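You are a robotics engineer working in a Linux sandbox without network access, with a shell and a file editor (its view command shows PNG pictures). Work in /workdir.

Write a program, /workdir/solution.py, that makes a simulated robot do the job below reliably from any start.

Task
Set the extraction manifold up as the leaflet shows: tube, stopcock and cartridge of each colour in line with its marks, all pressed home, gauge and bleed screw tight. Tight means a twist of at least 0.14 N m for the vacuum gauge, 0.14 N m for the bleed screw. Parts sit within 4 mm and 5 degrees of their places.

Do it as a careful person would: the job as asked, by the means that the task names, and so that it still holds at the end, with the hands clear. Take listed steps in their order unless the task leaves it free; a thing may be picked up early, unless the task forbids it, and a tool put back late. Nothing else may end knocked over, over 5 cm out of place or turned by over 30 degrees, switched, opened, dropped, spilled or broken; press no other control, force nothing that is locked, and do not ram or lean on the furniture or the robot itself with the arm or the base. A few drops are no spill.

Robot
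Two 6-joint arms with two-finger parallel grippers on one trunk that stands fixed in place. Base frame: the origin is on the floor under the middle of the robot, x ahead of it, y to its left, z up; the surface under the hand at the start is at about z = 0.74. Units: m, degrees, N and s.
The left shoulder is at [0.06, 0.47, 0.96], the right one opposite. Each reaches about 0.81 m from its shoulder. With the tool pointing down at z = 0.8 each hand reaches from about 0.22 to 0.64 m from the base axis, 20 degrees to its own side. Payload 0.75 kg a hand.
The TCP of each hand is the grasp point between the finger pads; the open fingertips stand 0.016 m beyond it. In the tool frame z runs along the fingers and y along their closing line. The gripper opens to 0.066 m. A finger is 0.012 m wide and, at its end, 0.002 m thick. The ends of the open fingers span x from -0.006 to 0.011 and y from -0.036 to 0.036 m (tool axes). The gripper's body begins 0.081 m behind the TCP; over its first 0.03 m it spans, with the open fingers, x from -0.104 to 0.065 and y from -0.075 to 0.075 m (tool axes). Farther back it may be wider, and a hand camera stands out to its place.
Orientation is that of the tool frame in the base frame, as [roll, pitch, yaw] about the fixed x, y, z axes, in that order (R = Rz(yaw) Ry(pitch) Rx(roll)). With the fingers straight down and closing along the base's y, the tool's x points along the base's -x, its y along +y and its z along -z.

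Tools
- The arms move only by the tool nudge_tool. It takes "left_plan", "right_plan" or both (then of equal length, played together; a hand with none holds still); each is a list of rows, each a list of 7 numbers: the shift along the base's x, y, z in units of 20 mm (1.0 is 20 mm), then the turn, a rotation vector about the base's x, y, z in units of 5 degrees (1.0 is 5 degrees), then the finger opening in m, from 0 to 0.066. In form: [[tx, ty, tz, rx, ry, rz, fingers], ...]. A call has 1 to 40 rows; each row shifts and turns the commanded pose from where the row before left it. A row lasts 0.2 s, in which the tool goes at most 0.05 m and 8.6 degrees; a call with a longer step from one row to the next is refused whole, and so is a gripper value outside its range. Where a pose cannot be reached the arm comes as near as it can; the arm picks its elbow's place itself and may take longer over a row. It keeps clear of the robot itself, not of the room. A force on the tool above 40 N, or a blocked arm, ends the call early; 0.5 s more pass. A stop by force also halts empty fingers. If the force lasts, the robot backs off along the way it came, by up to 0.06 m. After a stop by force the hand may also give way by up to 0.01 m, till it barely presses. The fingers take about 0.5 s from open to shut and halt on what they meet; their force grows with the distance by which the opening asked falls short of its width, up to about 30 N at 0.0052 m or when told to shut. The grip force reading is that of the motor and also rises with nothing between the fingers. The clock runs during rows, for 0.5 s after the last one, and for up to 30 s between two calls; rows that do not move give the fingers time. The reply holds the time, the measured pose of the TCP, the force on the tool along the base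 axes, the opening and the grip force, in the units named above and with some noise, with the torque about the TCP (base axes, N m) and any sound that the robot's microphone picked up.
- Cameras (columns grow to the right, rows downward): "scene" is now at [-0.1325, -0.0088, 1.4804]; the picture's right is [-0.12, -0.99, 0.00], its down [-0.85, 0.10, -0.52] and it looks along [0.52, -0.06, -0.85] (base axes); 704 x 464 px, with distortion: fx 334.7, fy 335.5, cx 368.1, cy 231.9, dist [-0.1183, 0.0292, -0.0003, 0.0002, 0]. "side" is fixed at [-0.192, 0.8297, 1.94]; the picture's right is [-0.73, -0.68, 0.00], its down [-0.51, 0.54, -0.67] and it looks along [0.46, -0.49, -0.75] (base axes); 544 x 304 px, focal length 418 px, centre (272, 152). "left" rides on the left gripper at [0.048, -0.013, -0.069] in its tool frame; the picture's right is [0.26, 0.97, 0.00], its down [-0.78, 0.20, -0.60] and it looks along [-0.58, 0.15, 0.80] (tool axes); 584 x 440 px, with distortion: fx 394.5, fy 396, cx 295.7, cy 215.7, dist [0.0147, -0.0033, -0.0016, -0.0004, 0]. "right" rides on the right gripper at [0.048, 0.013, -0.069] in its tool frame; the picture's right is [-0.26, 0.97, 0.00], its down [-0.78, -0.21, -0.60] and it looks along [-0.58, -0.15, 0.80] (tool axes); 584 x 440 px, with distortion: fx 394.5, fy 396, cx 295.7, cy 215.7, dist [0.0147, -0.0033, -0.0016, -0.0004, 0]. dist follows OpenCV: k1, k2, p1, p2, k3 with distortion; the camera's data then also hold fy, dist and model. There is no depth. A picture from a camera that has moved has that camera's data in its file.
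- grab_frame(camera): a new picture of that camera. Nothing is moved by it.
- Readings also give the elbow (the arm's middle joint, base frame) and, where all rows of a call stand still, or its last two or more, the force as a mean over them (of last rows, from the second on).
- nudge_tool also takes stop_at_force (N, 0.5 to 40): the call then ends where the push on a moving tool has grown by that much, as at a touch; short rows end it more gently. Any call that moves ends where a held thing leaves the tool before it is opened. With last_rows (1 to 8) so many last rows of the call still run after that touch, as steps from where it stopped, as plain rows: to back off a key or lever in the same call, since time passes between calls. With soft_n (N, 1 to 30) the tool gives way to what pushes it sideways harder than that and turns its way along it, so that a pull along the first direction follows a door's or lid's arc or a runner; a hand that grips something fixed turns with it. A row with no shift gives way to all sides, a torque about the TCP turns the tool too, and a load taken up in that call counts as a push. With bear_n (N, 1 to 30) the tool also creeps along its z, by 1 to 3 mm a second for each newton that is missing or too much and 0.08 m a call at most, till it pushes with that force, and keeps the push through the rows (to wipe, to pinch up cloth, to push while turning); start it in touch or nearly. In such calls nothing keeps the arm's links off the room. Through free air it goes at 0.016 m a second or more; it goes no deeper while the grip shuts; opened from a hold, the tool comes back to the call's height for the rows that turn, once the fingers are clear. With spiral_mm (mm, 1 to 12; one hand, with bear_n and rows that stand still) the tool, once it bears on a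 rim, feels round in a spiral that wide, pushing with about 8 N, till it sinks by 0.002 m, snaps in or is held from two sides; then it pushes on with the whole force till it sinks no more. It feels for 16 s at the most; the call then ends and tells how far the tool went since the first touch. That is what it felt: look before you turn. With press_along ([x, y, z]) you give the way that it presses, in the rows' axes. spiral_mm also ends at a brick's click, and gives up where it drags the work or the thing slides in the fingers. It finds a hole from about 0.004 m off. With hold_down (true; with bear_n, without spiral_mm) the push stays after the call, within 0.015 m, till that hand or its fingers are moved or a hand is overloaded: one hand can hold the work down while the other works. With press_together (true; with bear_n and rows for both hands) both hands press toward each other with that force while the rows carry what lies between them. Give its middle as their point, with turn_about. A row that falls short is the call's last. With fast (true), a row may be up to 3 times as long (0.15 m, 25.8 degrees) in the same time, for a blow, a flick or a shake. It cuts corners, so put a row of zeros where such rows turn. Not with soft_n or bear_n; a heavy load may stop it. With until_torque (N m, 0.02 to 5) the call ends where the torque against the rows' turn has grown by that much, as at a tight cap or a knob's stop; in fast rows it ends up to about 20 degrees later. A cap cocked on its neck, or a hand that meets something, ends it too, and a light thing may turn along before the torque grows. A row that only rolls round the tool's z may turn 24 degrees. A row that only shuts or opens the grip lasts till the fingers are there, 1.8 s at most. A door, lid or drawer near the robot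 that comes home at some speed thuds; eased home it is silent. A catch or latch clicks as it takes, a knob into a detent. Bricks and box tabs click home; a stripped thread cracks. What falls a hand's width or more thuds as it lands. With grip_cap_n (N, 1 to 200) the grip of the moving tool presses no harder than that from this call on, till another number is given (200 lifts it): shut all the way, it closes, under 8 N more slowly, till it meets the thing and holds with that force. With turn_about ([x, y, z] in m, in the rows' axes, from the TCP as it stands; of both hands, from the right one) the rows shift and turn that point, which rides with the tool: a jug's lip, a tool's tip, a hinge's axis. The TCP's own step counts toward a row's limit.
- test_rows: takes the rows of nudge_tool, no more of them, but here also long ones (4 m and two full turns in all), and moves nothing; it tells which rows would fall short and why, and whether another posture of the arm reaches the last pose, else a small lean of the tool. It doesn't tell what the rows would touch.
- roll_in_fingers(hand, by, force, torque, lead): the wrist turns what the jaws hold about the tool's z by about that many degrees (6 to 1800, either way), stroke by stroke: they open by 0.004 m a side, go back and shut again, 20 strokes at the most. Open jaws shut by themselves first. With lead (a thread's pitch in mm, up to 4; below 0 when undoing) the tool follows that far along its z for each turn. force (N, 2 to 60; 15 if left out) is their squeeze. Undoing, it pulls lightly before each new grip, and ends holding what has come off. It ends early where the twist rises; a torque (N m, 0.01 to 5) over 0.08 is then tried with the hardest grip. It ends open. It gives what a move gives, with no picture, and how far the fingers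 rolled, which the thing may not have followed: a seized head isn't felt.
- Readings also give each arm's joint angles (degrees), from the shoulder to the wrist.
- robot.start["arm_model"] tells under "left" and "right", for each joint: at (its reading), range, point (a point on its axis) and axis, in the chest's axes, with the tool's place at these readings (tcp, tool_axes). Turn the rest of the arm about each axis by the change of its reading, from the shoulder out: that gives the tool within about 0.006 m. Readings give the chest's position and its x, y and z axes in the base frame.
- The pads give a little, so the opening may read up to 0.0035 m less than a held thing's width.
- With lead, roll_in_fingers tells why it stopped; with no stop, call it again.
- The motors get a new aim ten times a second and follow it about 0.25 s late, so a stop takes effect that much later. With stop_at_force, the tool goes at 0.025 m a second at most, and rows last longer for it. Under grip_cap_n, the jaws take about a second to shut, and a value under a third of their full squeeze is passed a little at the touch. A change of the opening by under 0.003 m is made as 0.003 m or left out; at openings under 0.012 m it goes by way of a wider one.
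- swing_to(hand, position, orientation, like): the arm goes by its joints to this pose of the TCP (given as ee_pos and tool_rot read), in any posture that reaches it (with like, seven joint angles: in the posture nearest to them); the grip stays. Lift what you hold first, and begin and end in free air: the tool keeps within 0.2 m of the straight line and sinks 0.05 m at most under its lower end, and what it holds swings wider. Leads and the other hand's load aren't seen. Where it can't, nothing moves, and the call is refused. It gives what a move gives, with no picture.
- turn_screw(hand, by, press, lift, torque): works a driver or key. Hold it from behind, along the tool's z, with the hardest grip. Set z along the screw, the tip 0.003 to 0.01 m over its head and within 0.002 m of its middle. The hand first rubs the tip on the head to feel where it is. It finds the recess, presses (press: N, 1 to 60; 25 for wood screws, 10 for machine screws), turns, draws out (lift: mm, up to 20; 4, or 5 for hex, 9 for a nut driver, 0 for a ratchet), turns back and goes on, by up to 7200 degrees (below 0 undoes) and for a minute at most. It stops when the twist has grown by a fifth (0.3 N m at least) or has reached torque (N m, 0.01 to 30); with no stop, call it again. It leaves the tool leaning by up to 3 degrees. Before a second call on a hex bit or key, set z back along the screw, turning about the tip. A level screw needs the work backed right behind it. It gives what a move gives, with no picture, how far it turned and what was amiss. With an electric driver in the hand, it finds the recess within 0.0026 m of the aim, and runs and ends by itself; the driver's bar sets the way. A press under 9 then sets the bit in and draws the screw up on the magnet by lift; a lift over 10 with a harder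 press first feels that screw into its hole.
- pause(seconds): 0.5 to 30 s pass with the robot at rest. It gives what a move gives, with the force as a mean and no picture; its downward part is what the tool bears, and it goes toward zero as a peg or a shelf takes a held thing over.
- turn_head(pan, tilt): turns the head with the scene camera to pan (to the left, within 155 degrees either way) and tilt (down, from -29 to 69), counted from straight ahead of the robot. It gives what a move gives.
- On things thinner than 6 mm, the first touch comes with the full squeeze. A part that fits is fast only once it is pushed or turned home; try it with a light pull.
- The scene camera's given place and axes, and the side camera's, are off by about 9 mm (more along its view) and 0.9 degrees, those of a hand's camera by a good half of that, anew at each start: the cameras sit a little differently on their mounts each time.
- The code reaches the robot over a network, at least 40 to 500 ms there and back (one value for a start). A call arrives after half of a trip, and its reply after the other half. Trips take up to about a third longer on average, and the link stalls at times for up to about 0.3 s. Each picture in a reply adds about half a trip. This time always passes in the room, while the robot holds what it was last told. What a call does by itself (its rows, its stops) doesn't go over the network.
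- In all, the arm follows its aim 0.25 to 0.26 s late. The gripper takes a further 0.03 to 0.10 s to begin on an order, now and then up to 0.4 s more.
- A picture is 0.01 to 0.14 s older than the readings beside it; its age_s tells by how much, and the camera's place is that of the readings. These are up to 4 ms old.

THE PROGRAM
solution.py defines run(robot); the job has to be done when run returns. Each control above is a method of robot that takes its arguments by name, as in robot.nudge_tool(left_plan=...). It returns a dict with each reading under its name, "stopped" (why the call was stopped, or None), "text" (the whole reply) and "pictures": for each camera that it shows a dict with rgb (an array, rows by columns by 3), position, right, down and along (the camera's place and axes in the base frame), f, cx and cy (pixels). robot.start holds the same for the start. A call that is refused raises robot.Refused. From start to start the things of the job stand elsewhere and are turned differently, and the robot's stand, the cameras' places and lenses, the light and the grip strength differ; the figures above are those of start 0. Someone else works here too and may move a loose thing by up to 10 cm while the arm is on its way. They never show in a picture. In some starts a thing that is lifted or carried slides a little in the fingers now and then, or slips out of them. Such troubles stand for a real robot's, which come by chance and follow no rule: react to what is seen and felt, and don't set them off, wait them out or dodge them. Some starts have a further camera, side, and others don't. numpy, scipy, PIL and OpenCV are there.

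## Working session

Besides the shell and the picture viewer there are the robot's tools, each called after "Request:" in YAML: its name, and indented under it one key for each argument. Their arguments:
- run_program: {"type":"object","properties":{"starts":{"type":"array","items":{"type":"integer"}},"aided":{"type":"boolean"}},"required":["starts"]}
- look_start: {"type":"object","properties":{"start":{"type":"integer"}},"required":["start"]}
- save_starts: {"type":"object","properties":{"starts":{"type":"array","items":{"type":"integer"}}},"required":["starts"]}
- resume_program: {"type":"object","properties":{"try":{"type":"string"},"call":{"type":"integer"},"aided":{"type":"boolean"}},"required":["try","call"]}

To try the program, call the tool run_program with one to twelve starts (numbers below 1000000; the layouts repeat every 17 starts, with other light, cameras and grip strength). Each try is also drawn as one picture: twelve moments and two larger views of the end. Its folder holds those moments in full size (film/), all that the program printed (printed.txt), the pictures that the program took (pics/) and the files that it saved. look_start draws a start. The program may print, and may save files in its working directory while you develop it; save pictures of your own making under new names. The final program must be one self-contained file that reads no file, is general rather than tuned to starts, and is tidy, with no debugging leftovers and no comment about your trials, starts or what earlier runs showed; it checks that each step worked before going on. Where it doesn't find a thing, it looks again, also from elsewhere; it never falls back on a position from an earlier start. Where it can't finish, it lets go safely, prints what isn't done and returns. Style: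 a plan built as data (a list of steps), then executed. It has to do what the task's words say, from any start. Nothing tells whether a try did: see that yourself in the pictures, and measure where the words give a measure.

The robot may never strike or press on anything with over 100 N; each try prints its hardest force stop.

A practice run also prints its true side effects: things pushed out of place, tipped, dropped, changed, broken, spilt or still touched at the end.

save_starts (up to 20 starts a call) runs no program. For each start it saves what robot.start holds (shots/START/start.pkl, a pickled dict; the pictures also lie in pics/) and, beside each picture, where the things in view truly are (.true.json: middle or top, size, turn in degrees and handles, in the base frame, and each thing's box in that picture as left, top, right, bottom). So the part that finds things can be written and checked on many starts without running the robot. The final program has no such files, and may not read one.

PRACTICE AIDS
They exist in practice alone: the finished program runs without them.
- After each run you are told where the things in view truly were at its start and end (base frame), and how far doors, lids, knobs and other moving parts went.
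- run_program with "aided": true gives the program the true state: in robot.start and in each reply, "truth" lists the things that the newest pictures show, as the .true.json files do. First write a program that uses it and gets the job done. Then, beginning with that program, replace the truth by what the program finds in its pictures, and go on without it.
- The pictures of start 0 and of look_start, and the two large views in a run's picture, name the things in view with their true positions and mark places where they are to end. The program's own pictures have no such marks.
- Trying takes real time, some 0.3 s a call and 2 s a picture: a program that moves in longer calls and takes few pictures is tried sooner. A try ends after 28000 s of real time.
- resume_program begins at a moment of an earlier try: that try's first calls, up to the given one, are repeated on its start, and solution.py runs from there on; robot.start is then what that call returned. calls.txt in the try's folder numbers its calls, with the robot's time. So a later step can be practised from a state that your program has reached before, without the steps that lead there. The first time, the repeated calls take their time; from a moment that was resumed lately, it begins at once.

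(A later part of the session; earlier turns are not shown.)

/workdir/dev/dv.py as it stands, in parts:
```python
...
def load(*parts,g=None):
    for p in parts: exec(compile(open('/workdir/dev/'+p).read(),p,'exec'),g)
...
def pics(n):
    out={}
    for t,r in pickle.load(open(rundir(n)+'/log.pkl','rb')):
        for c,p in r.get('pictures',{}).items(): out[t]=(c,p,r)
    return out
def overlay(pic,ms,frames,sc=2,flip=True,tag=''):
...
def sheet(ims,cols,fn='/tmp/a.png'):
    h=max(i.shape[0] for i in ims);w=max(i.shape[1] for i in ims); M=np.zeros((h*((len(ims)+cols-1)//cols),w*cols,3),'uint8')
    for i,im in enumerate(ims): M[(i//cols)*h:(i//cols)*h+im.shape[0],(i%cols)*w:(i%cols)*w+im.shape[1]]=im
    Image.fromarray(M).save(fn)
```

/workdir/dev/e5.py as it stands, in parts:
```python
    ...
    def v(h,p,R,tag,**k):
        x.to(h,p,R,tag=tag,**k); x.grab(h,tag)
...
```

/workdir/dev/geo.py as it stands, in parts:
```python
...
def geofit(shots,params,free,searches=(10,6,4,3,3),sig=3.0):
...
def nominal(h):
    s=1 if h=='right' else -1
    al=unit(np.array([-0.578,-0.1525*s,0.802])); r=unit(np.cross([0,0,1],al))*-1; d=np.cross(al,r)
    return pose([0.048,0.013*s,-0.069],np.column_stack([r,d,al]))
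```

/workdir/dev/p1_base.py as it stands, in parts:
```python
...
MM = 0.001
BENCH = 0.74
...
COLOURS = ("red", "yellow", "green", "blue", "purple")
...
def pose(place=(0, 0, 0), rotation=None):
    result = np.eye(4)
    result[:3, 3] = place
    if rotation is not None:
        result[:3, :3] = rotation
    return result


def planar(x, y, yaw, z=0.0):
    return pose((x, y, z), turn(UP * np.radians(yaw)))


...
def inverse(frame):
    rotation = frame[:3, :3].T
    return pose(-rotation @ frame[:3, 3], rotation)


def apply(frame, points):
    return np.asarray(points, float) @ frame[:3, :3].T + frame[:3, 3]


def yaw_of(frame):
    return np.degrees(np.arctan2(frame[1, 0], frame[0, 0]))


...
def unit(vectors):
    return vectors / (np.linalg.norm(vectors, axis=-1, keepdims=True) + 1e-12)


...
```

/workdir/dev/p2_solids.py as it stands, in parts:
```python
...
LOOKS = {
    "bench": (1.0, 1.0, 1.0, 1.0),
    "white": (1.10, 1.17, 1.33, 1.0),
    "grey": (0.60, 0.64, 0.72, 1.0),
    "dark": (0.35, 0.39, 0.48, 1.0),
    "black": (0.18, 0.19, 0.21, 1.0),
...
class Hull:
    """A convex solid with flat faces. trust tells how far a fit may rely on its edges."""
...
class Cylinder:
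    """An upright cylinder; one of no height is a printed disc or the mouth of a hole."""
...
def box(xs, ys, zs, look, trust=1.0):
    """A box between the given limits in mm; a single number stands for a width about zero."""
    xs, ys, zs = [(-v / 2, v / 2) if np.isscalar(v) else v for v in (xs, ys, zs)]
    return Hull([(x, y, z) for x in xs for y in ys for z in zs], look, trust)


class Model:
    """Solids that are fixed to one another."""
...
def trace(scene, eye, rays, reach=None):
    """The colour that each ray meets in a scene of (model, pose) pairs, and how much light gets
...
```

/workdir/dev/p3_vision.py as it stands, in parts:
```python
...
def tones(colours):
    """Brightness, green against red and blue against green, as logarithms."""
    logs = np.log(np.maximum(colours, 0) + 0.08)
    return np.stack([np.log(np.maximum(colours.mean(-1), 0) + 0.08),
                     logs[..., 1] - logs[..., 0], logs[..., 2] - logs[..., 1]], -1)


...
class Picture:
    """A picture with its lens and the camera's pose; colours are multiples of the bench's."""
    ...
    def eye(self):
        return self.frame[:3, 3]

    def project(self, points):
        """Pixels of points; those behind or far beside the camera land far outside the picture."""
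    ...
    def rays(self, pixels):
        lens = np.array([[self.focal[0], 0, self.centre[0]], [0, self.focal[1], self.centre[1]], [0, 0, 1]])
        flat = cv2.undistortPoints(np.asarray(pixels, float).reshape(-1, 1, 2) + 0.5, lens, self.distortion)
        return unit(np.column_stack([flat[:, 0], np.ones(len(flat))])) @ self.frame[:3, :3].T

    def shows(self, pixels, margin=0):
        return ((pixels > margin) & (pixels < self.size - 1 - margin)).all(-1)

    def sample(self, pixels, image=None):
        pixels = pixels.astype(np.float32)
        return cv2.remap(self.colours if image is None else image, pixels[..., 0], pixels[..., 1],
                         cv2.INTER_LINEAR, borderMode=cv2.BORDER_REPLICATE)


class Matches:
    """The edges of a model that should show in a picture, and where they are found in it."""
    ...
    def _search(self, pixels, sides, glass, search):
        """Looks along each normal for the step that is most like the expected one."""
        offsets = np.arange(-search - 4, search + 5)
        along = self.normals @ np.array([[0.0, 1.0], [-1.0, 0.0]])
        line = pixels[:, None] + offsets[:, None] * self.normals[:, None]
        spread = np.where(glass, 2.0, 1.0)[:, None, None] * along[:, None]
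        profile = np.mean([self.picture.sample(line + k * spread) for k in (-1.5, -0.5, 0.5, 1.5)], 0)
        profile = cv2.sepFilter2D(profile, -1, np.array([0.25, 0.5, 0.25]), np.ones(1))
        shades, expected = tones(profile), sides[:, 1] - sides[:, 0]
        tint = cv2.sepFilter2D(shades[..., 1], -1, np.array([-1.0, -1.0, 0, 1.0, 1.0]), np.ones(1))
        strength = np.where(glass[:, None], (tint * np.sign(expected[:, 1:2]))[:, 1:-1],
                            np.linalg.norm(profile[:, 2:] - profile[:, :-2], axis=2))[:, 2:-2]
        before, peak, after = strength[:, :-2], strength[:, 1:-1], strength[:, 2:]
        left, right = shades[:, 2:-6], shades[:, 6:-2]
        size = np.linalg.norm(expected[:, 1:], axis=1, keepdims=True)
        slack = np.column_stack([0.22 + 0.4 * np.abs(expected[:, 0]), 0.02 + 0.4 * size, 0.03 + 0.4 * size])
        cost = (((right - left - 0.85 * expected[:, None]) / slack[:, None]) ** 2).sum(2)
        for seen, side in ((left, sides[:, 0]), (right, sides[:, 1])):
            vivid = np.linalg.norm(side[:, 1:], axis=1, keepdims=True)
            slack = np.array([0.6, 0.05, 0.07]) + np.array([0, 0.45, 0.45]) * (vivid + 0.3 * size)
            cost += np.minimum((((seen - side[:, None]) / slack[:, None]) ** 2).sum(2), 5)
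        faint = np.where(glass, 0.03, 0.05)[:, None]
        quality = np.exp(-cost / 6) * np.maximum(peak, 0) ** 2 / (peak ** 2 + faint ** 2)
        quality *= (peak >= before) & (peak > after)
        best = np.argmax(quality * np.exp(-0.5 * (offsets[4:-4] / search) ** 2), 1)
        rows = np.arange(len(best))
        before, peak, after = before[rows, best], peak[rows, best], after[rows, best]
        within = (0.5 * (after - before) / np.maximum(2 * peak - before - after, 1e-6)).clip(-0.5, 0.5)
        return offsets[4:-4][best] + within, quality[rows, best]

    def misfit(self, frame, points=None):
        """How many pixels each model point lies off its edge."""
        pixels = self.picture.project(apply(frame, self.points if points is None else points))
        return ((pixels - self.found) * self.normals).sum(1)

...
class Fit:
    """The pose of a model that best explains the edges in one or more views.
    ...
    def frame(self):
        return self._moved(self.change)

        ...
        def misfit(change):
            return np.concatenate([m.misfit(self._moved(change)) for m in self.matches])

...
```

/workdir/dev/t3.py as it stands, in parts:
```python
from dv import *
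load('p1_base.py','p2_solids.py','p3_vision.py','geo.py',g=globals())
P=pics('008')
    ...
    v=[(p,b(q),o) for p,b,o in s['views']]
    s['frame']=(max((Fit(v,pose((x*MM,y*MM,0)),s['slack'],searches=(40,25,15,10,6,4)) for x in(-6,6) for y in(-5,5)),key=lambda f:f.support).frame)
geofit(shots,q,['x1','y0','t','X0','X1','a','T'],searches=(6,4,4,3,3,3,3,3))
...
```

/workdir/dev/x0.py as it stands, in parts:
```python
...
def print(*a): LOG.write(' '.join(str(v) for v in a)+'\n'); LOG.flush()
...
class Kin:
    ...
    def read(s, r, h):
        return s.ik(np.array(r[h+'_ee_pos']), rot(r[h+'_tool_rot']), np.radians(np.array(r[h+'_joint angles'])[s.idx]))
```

```bash
cd /workdir/dev && cat >> t3.py <<'EOF'
bad=sorted(shots,key=lambda s:s['fit'].support)[:6]
for s in bad:
    m=s['fit'].matches[0]; print(s['fit'].frame[:3,3]*1000, np.percentile(m.quality,[25,50,75]), np.percentile(abs(m.misfit(s['fit'].frame)),[25,50,75]), m.picture.bench)
sheet([overlay(s['fit'].matches[0].picture,[s['fit'].matches[0]],[s['fit'].frame],1) for s in bad],3)
EOF
python3 t3.py | tail -6
```

```text
[ 4.368  7.199 -3.992] [0.025 0.054 0.162] [0.072 0.333 1.125] [171.222 151.222 120.889]
[-9.055  8.818  0.454] [0.008 0.03  0.17 ] [0.115 0.579 1.411] [141.889 118.778  93.667]
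[ 6.543 -1.709 -6.55 ] [0.021 0.096 0.25 ] [0.024 0.076 1.108] [159.667 141.111 116.333]
[ 2.345 -1.918 -2.108] [0.02  0.072 0.211] [0.033 0.07  0.11 ] [171.889 156.778 122.444]
[9.787 2.003 1.535] [0.035 0.087 0.228] [0.131 0.379 0.947] [139.111 134.667 108.778]
[ 7.433 -4.019  0.561] [0.043 0.097 0.197] [0.024 0.052 0.094] [172.556 153.222 125.222]
```

View /tmp/a.png

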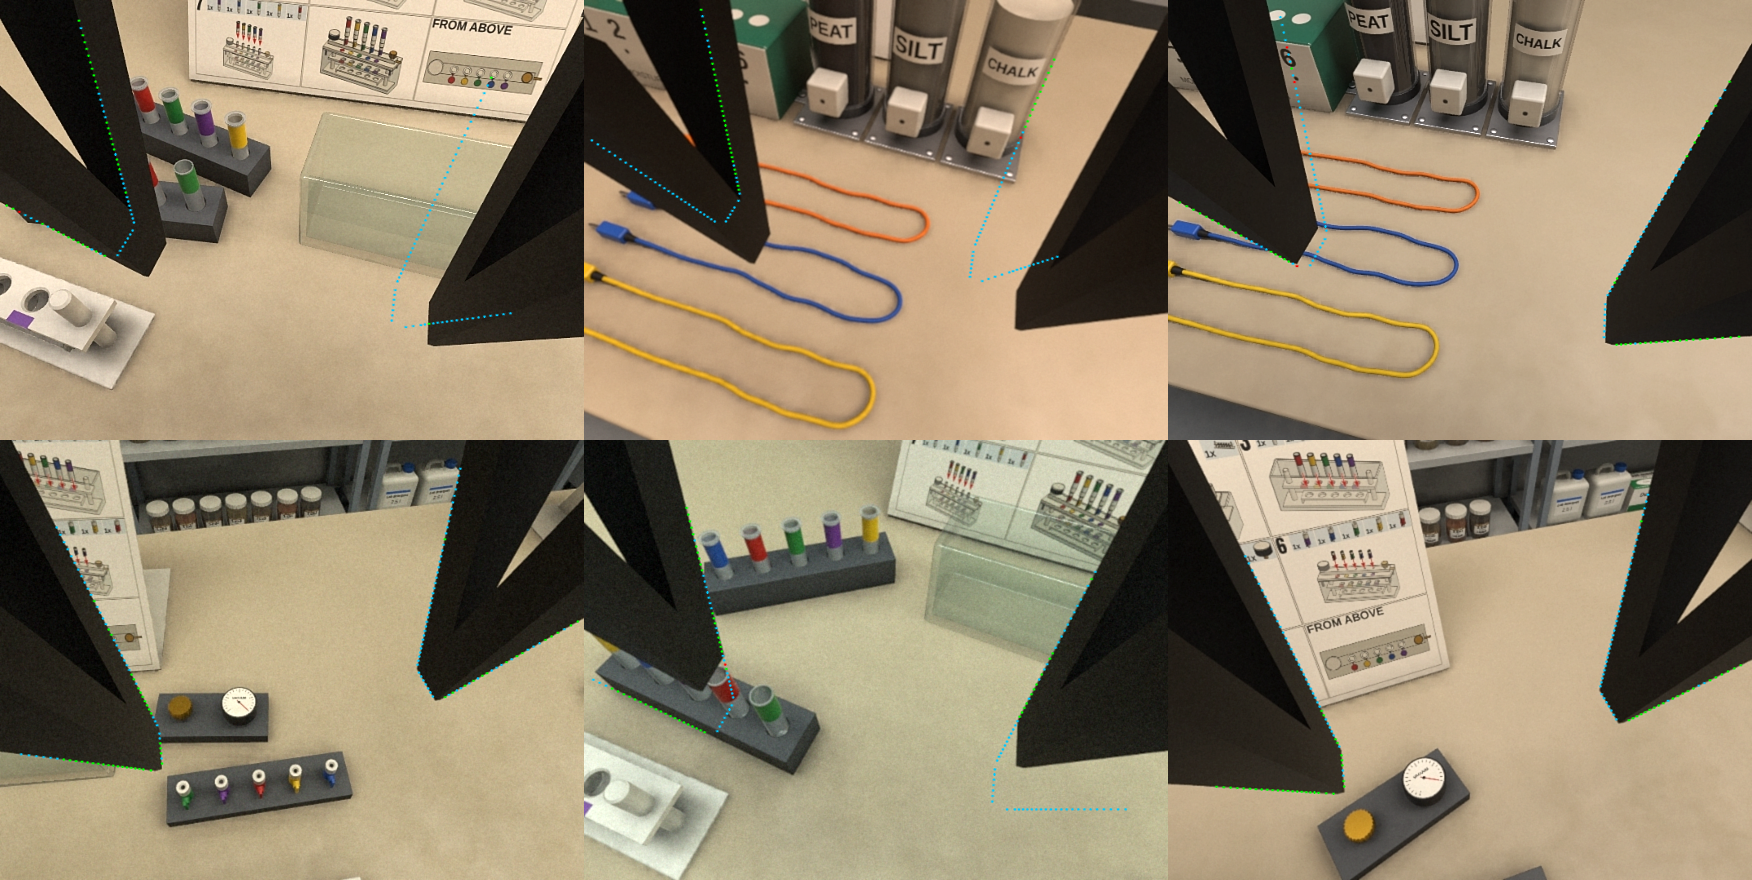

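```bash
cd /workdir/dev && python3 - <<'EOF'
s=open('p3_vision.py').read()
s=s.replace("""        slack = np.column_stack([0.22 + 0.4 * np.abs(expected[:, 0]), 0.02 + 0.4 * size, 0.03 + 0.4 * size])
""","""        grain = 0.02 * (np.exp(-sides[..., 0].min(1, keepdims=True)) - 0.8)
        slack = np.column_stack([0.22 + 0.4 * np.abs(expected[:, 0]),
                                 0.02 + 0.4 * size + grain, 0.03 + 0.4 * size + grain])
""").replace("(vivid + 0.3 * size)","(vivid + 0.3 * size + 2 * grain)")
open('p3_vision.py','w').write(s)
s=open('t3.py').read()
a=s.index("    s['frame']=(max("); b=s.index("geofit(")
s=s[:a]+"    s['frame']=Fit(v,rough(*v[0][:2]),s['slack'],searches=(12,8,6,4)).frame\n"+s[b:]
s=s.replace("q=dict(","""def rough(picture,model):
    m=Matches(picture,model,np.eye(4),[],3)
    shifts=np.stack(np.meshgrid(*[np.arange(-14,15,2)*MM]*3),-1).reshape(-1,1,3)
    px=picture.project(m.points+shifts); dark=cv2.GaussianBlur((picture.colours.mean(2)<0.27).astype('f'),(0,0),3)
    inward=np.sign(trace([(model,np.eye(4))],picture.eye,picture.rays(picture.project(m.points)-m.normals))[:,0]-0.5)[:,None]*m.normals*7
    sc=(picture.sample(px+inward,dark)-picture.sample(px-inward,dark)).sum(1)
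    return pose(shifts[sc.argmax(),0])
q=dict(""",1)
open('t3.py','w').write(s)
EOF
python3 t3.py
```

```text
x1=5.99(0.09) y0=-0.08(0.10) t=1.67(0.20) X0=-20.08(0.34) X1=15.08(0.28) a=4.44(0.16) T=21.26(0.81)
support [0.9, 0.94, 0.97, 0.91, 0.95, 0.9, 0.96, 0.93, 0.94, 0.94, 0.97, 0.9, 0.97, 0.84, 0.95, 0.97, 0.96, 0.94, 0.95, 0.95, 0.96, 0.89, 0.93, 0.97, 0.95, 0.96, 0.97, 0.84, 0.89, 0.94, 0.97, 0.84, 0.95, 0.92, 0.97, 0.93]
[[ 9.871 -5.632 -1.442  0.14   0.285 -0.131]
 [-4.269  4.76   4.476  0.069  0.136  0.137]] [ 2.908 -0.148  0.737  0.089  0.034 -0.051] [4.502 2.944 5.226 0.315 0.302 0.362] [ 2.101 -0.387  1.326 -0.004  0.002 -0.266]
[ 8.904 -3.581 -6.209] [0.682 0.768 0.806] [0.022 0.06  0.109] [145.444 135.889 115.111]
[4.451 4.174 7.86 ] [0.369 0.655 0.69 ] [0.033 0.086 0.154] [170.444 163.556 147.778]
[4.376 5.585 3.577] [0.532 0.767 0.801] [0.027 0.068 0.118] [160.778 158.222 143.889]
[3.554 1.332 5.678] [0.675 0.767 0.832] [0.022 0.046 0.087] [198.444 194.444 169.333]
[ 1.474 -0.95   8.331] [0.585 0.634 0.683] [0.028 0.056 0.116] [164.111 150.    122.556]
[  7.856  -0.776 -10.342] [0.718 0.754 0.825] [0.02  0.046 0.083] [159.667 141.111 116.333]
```

```bash
cd /workdir/dev && cat >> p3_vision.py <<'EOF'
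def ramp(values, start, end):
    return np.clip((values - start) / (end - start), 0, 1)


def kinds_in(picture):
    """For each kind of surface, how much each pixel looks like it (0 to 1)."""
    shades = tones(cv2.GaussianBlur(picture.colours, (0, 0), 0.7))
    level, green, blue = np.exp(shades[..., 0]) - 0.08, shades[..., 1], shades[..., 2]
    neutral = tones(np.array(LOOKS["white"][:3]))[1:] / 2
    cast = shades[..., 1:] - neutral
    vivid = ramp(np.linalg.norm(cast, axis=2), 0.15, 0.45) * ramp(level, 0.16, 0.26)
    kinds = {}
    for name in COLOURS:
        kinds[name] = vivid * ramp(unit(cast) @ unit(tones(np.array(LOOKS[name][:3]))[1:] - neutral), 0.72, 0.9)
    kinds["vivid"] = np.max([kinds[name] for name in COLOURS], 0)
    kinds["dark"] = ramp(level, 0.7, 0.5) * (1 - vivid)
    kinds["white"] = ramp(blue, 0.04, 0.09) * ramp(level, 0.75, 0.95) * (1 - vivid)
    kinds["tinted"] = ramp(green, 0.012, 0.04) * ramp(level, 0.6, 0.75) * ramp(blue - green, 0.04, 0.01) * (1 - vivid)
    kinds["bench"] = ramp(green, 0.04, 0.02) * ramp(blue, 0.08, 0.04) * ramp(level, 0.55, 0.7) * (1 - vivid)
    return {name: image.astype(np.float32) for name, image in kinds.items()}


def search_bench(picture, kinds, probes, centre, reach, yaws, cell, wanted=3, base=BENCH):
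    """The likeliest poses, with scores, of a thing that stands within reach = (x, y) of the centre.

    Probes are (x, y, z in mm, kind of surface, weight) in the thing's own axes.
    """
    margin = int(np.ceil(max(np.hypot(p[0], p[1]) for p in probes) * MM / cell)) + 1
    counts = [int(r / cell) for r in reach]
    xs, ys = [c + np.arange(-n - margin, n + margin + 1) * cell for c, n in zip(centre, counts)]
    grid = np.stack(np.meshgrid(xs, ys, indexing="ij"), -1)
    layers = {}
    for height in {p[2] for p in probes}:
        pixels = picture.project(np.dstack([grid, np.full(grid.shape[:2], base + height * MM)]))
        for kind in {p[3] for p in probes if p[2] == height}:
            layers[height, kind] = picture.sample(pixels, kinds[kind]) * picture.shows(pixels)
    scores = np.zeros((len(yaws), 2 * counts[0] + 1, 2 * counts[1] + 1), np.float32)
    offsets = np.array([p[:3] for p in probes]) * MM
    for score, yaw in zip(scores, yaws):
        for (i, j, _), probe in zip(np.rint(apply(planar(0, 0, yaw), offsets) / cell).astype(int) + margin, probes):
            score += probe[4] * layers[probe[2], probe[3]][i:i + score.shape[0], j:j + score.shape[1]]
    scores /= sum(p[4] for p in probes if p[4] > 0)
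    best = scores.max(0)
    found = []
    for _ in range(wanted):
        i, j = np.unravel_index(best.argmax(), best.shape)
        found.append((best[i, j], planar(xs[i + margin], ys[j + margin], yaws[scores[:, i, j].argmax()], base)))
        cv2.circle(best, (int(j), int(i)), int(0.025 / cell), -9, -1)
    return found


def fingers(opening):
    """Both fingers in the tool's axes."""
    solids = []
    for side in (1, -1):
        inner = opening / MM / 2 - 0.1
        tip = [(x, side * (inner + y), 16) for x in (-1.5, 8.5) for y in (0, 1.7)]
        knee = [(x, side * (inner + y), -29) for x in (-17.6, 17.6) for y in (4.45, 21.3)]
        root = [(x, side * (inner + y), z) for x, z in ((-19, -29), (19, -27), (30, -37), (30, -60), (-28, -60))
                for y in (4, 26)]
        solids += [Hull(tip + knee, "finger"), Hull(root, "finger", 0)]
    return Model(solids)


EOF
cat > t4.py <<'EOF'
from dv import *
load('p1_base.py','p2_solids.py','p3_vision.py','geo.py',g=globals())
def rough(picture,model):
    m=Matches(picture,model,np.eye(4),[],3)
    shifts=np.stack(np.meshgrid(*[np.arange(-16,17,2)*MM]*3),-1).reshape(-1,1,3)
    px=picture.project(m.points+shifts); dark=cv2.GaussianBlur((picture.colours.mean(2)<0.27).astype('f'),(0,0),3)
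    inward=np.sign(trace([(model,np.eye(4))],picture.eye,picture.rays(picture.project(m.points)-m.normals))[:,0]-0.5)[:,None]*m.normals*7
    sc=(picture.sample(px+inward,dark)-picture.sample(px-inward,dark)).sum(1)
    return pose(shifts[sc.argmax(),0])
F66=fingers(0.066)
def mount(data,h):
    p=Picture(data,nominal(h)); f=Fit([(p,F66,[])],rough(p,F66),(8,8,8,.7,.7,.7),searches=(12,8,6,4)); return inverse(f.frame)@nominal(h),p.bench
def handpic(data,r,h,M,bench):
    tool=pose(r[h+'_ee_pos'],Rotation.from_euler('xyz',r[h+'_tool_rot'],degrees=True).as_matrix())
    return Picture(data,tool@M,bench),[(F66,tool)]
# dataset: (tag, picture, others, start)
D=[]; ST={}; TR={}
for s in range(17):
    st=ST[s]=pickle.load(open(f'/workdir/shots/{s}/start.pkl','rb')); TR[s]={t['name']:t for t in json.load(open(f'/workdir/shots/{s}/pics/000_scene.true.json'))['things']}
    for h in('left','right'):
        M,b=mount(st['pictures'][h],h); st[h+'M']=(M,b); D.append(('%d%s'%(s,h[0]),*handpic(st['pictures'][h],st,h,M,b),s))
for t,(c,p,r) in pics('005').items():
    if c!='scene': D.append((t,*handpic(p,r,c,*ST[0][c+'M']),0))
pickle.dump((D,TR),open('/tmp/D.pkl','wb'))
EOF
python3 t4.py; cat > t5.py <<'EOF'
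from dv import *
load('p1_base.py','p2_solids.py','p3_vision.py','geo.py',g=globals())
D,TR=pickle.load(open('/tmp/D.pkl','rb'))
def lid(q):
    S=[box(280,78,(q['zg'],q['zp']),'white'),box(q['gl'],q['gw'],(q['zl'],q['zg']),'black',0.3),box(q['bl'],q['bw'],(q['zp'],50),'white')]
    for i,c in enumerate(COLOURS):
        S+=[Cylinder((i-2)*q['p'],q['my'],q['md'],q['zp'],q['zp'],c),Cylinder((i-2)*q['p'],0,q['pd'],50,50,'grey',0.5)]
    S+=[Cylinder(s*q['hx'],0,q['hd'],50,50,'grey',0.5) for s in(1,-1)]
    S+=[Cylinder(s*q['lx'],t*q['ly'],q['ld'],0,q['zl'],'black',0.5) for s in(1,-1) for t in(1,-1)]
    S+=[box((q['bl']/2,152),6,(41,47),'brass',0)]
    return Model(S)
ql=dict(zg=28.,zp=38.,zl=25.,gl=279.,gw=77.,bl=264.,bw=28.,p=32.,my=-26.,md=16.,pd=6.,hx=118.,hd=12.,lx=126.,ly=26.,ld=8.)
def car(q):
    S=[box(265,63,(0,q['zb']),'white'),box(q['tl'],q['tw'],(q['z0'],q['z1']),'white'),box(q['ll'],q['lw'],(q['zb'],q['z2']),'grey',0)]
    S+=[Cylinder(s*q['px'],0,q['pd'],q['zb'],84,'white') for s in(1,-1)]
    for i,c in enumerate(COLOURS):
        x=(i-2)*q['p']; S+=[Cylinder(x,0,q['hd'],q['z1'],q['z1'],'grey',0.5),box((x-q['ml']/2,x+q['ml']/2),(-q['tw']/2-0.1,q['my']),(q['z0'],q['z1']+0.1),c)]
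    return Model(S)
qc=dict(zb=4.,tl=240.,tw=44.,z0=46.,z1=51.,ll=165.,lw=30.,z2=18.,px=105.,pd=14.,p=32.,hd=19.,ml=18.,my=-12.)
def collect(name,build,q,probes,offset=0,frame=None,minn=100,reach=0.035):
    out=[]; m=build(q)
    for tag,pic,others,s in D:
        f0=frame(s) if frame else planar(*TR[s][name]['centre'][:2],TR[s][name]['yaw'],BENCH)@planar(offset,0,0)
        if Matches(pic,m,f0,others,3).count<minn: continue
        best=None
        cands=[f0]+[f for sc,f in search_bench(pic,kinds_in(pic),probes,f0[:2,3],(reach,reach),yaw_of(f0)+np.arange(-8,9,2),0.002,2)]
        for f in cands:
            ft=Fit([(pic,m,others)],f,(8,8,8,4,4,4),searches=(16,10,6,4))
            if best is None or ft.support>best.support: best=ft
        out.append(dict(views=[(pic,build,others)],frame=best.frame,slack=(8,8,8,4,4,4),tag=tag,f0=f0,tool=others[0][1]))
    return out
def show(shots,n=9,sc=1,cols=3):
    ss=sorted(shots,key=lambda s:-s['fit'].count)[:n]
    sheet([overlay(s['views'][0][0],s['fit'].matches,[s['fit'].frame],sc,tag=s['tag']+' %.2f'%s['fit'].support) for s in ss],cols)
if __name__=='__main__' and len(sys.argv)==1:
    sh=collect('manifold lid',lid,ql,[((i-2)*32,-26,38,c,1) for i,c in enumerate(COLOURS)],-0.006)
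    geofit(sh,ql,[k for k in ql if k not in('gl','gw')]); a=sh
    sh=collect('tube carrier',car,qc,[((i-2)*32,-17,51,c,1) for i,c in enumerate(COLOURS)])
    geofit(sh,qc,[k for k in qc if k not in('ll','lw','z2')])
    pickle.dump((ql,qc),open('/tmp/q.pkl','wb'))
    show(sorted(a,key=lambda s:-s['fit'].count)[:4]+[s for s in a if 'side_b' in s['tag']]+[s for s in sh if 'car' in s['tag']])
EOF
time python3 t5.py
```

```text
zg=28.81(0.54) zp=37.77(0.25) zl=26.44(0.65) bl=264.76(0.66) bw=26.31(0.26) p=34.12(0.11) my=-26.18(0.16) md=16.71(0.18) pd=4.81(0.64) hx=116.13(0.47) hd=11.15(0.65) lx=128.81(0.97) ly=27.45(1.93) ld=8.11(0.92)
support [0.64, 0.65, 0.9, 0.76, 0.98, 0.65, 0.96, 0.59, 0.77, 0.69, 0.61, 0.64]
zb=3.95(0.40) tl=243.54(0.95) tw=43.13(0.31) z0=46.20(0.40) z1=51.46(0.39) px=107.35(0.44) pd=13.94(0.35) p=33.36(0.23) hd=17.82(0.60) ml=17.87(0.37) my=-10.18(0.20)
support [0.61, 0.76, 0.85, 0.63, 0.68, 0.87, 0.84, 0.52, 0.61, 0.58, 0.65, 0.46, 0.63]
real	0m10.700s
user	0m10.632s
sys	0m0.256s
```

View /tmp/a.png

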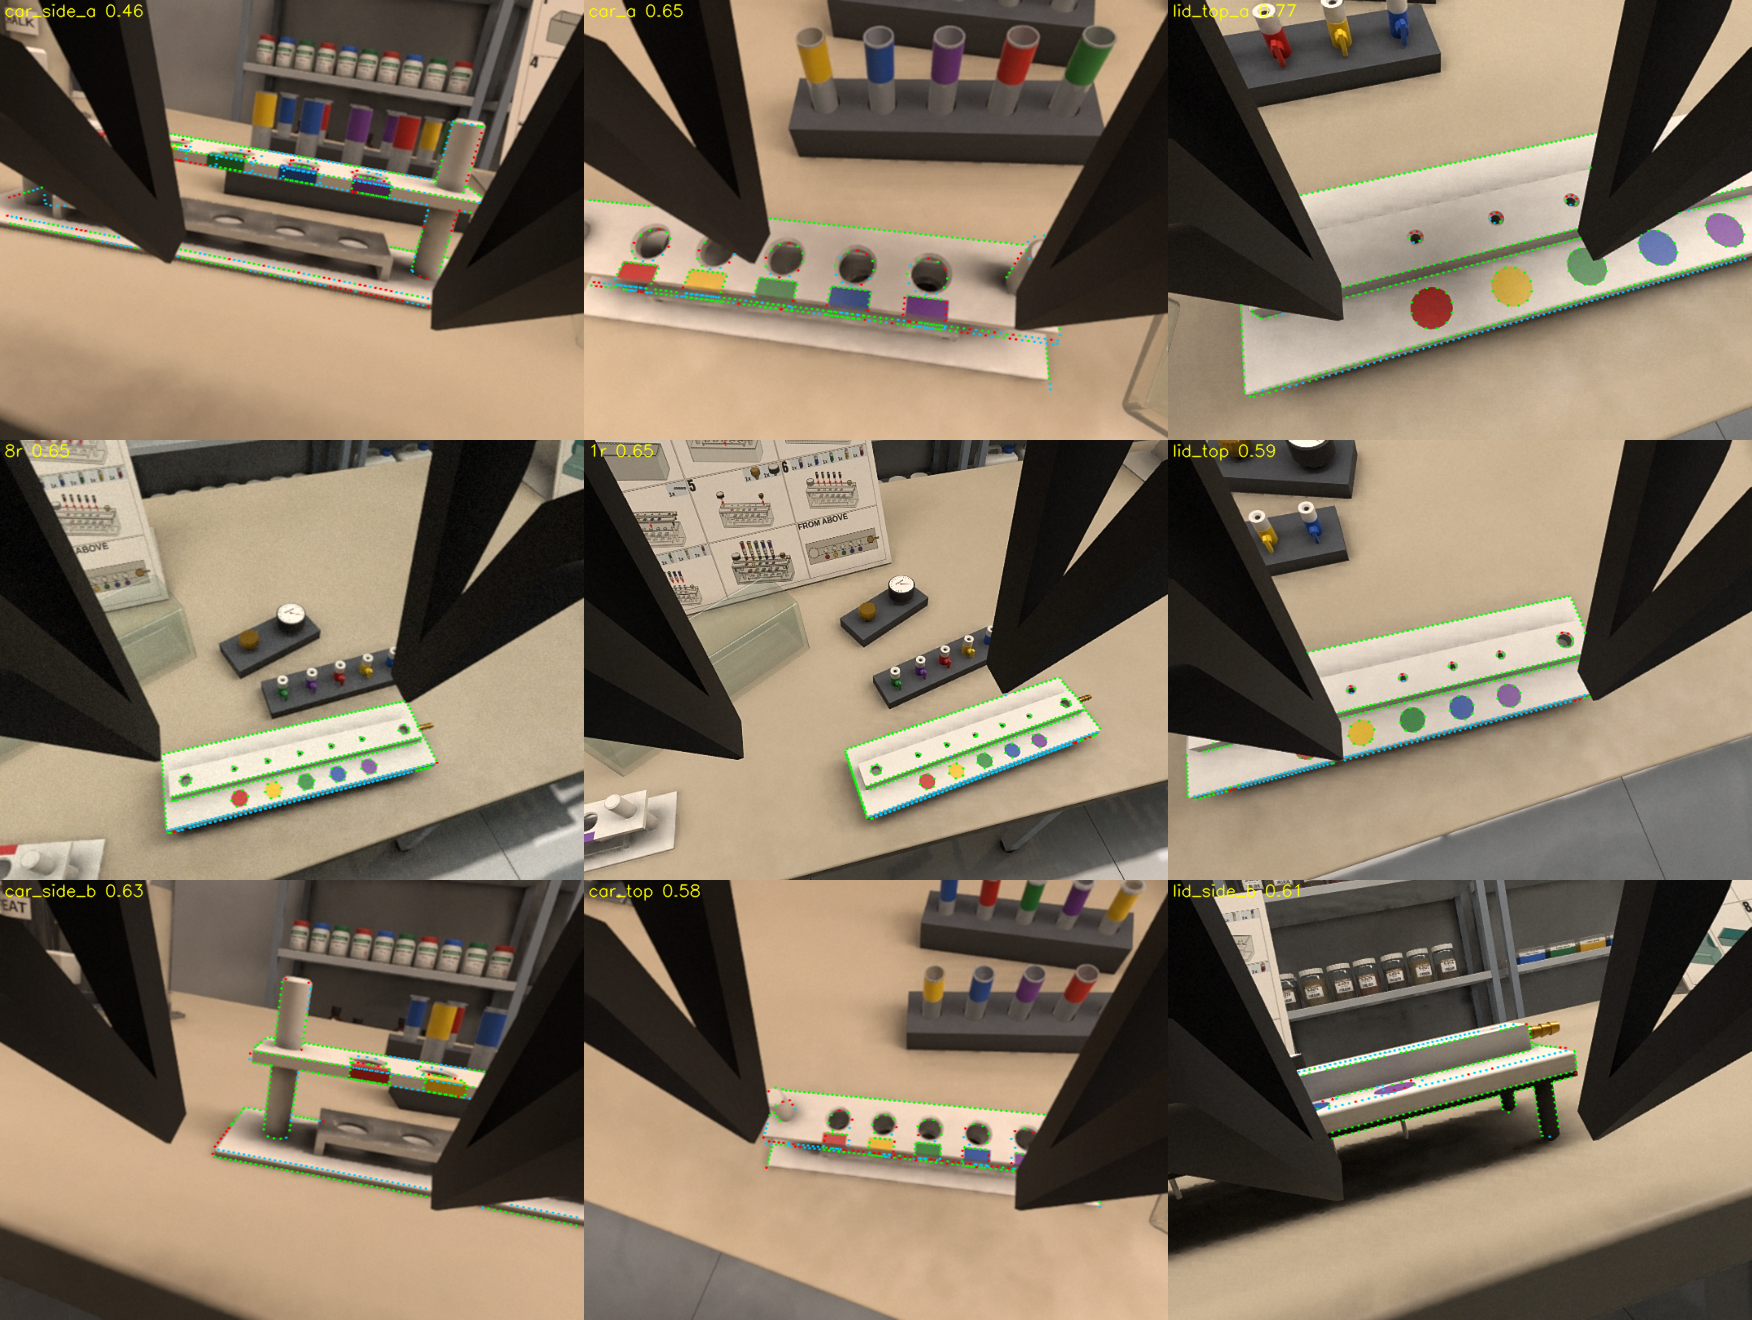

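```bash
cd /workdir; ls; ls dev; wc -l dev/*.py
```

```text
dev
pics
runs
shots
solution.py
start0
dv.py
e1.py
e2.py
e3.py
e4.py
e5.py
geo.py
mont.py
p1_base.py
p2_solids.py
p3_vision.py
t1.py
t2.py
t3.py
t4.py
t5.py
x0.py
   25 dev/dv.py
   13 dev/e1.py
   15 dev/e2.py
   32 dev/e3.py
   20 dev/e4.py
   18 dev/e5.py
   36 dev/geo.py
   13 dev/mont.py
   81 dev/p1_base.py
  154 dev/p2_solids.py
  264 dev/p3_vision.py
   11 dev/t1.py
   19 dev/t2.py
   37 dev/t3.py
   24 dev/t4.py
   41 dev/t5.py
   66 dev/x0.py
  869 total
```

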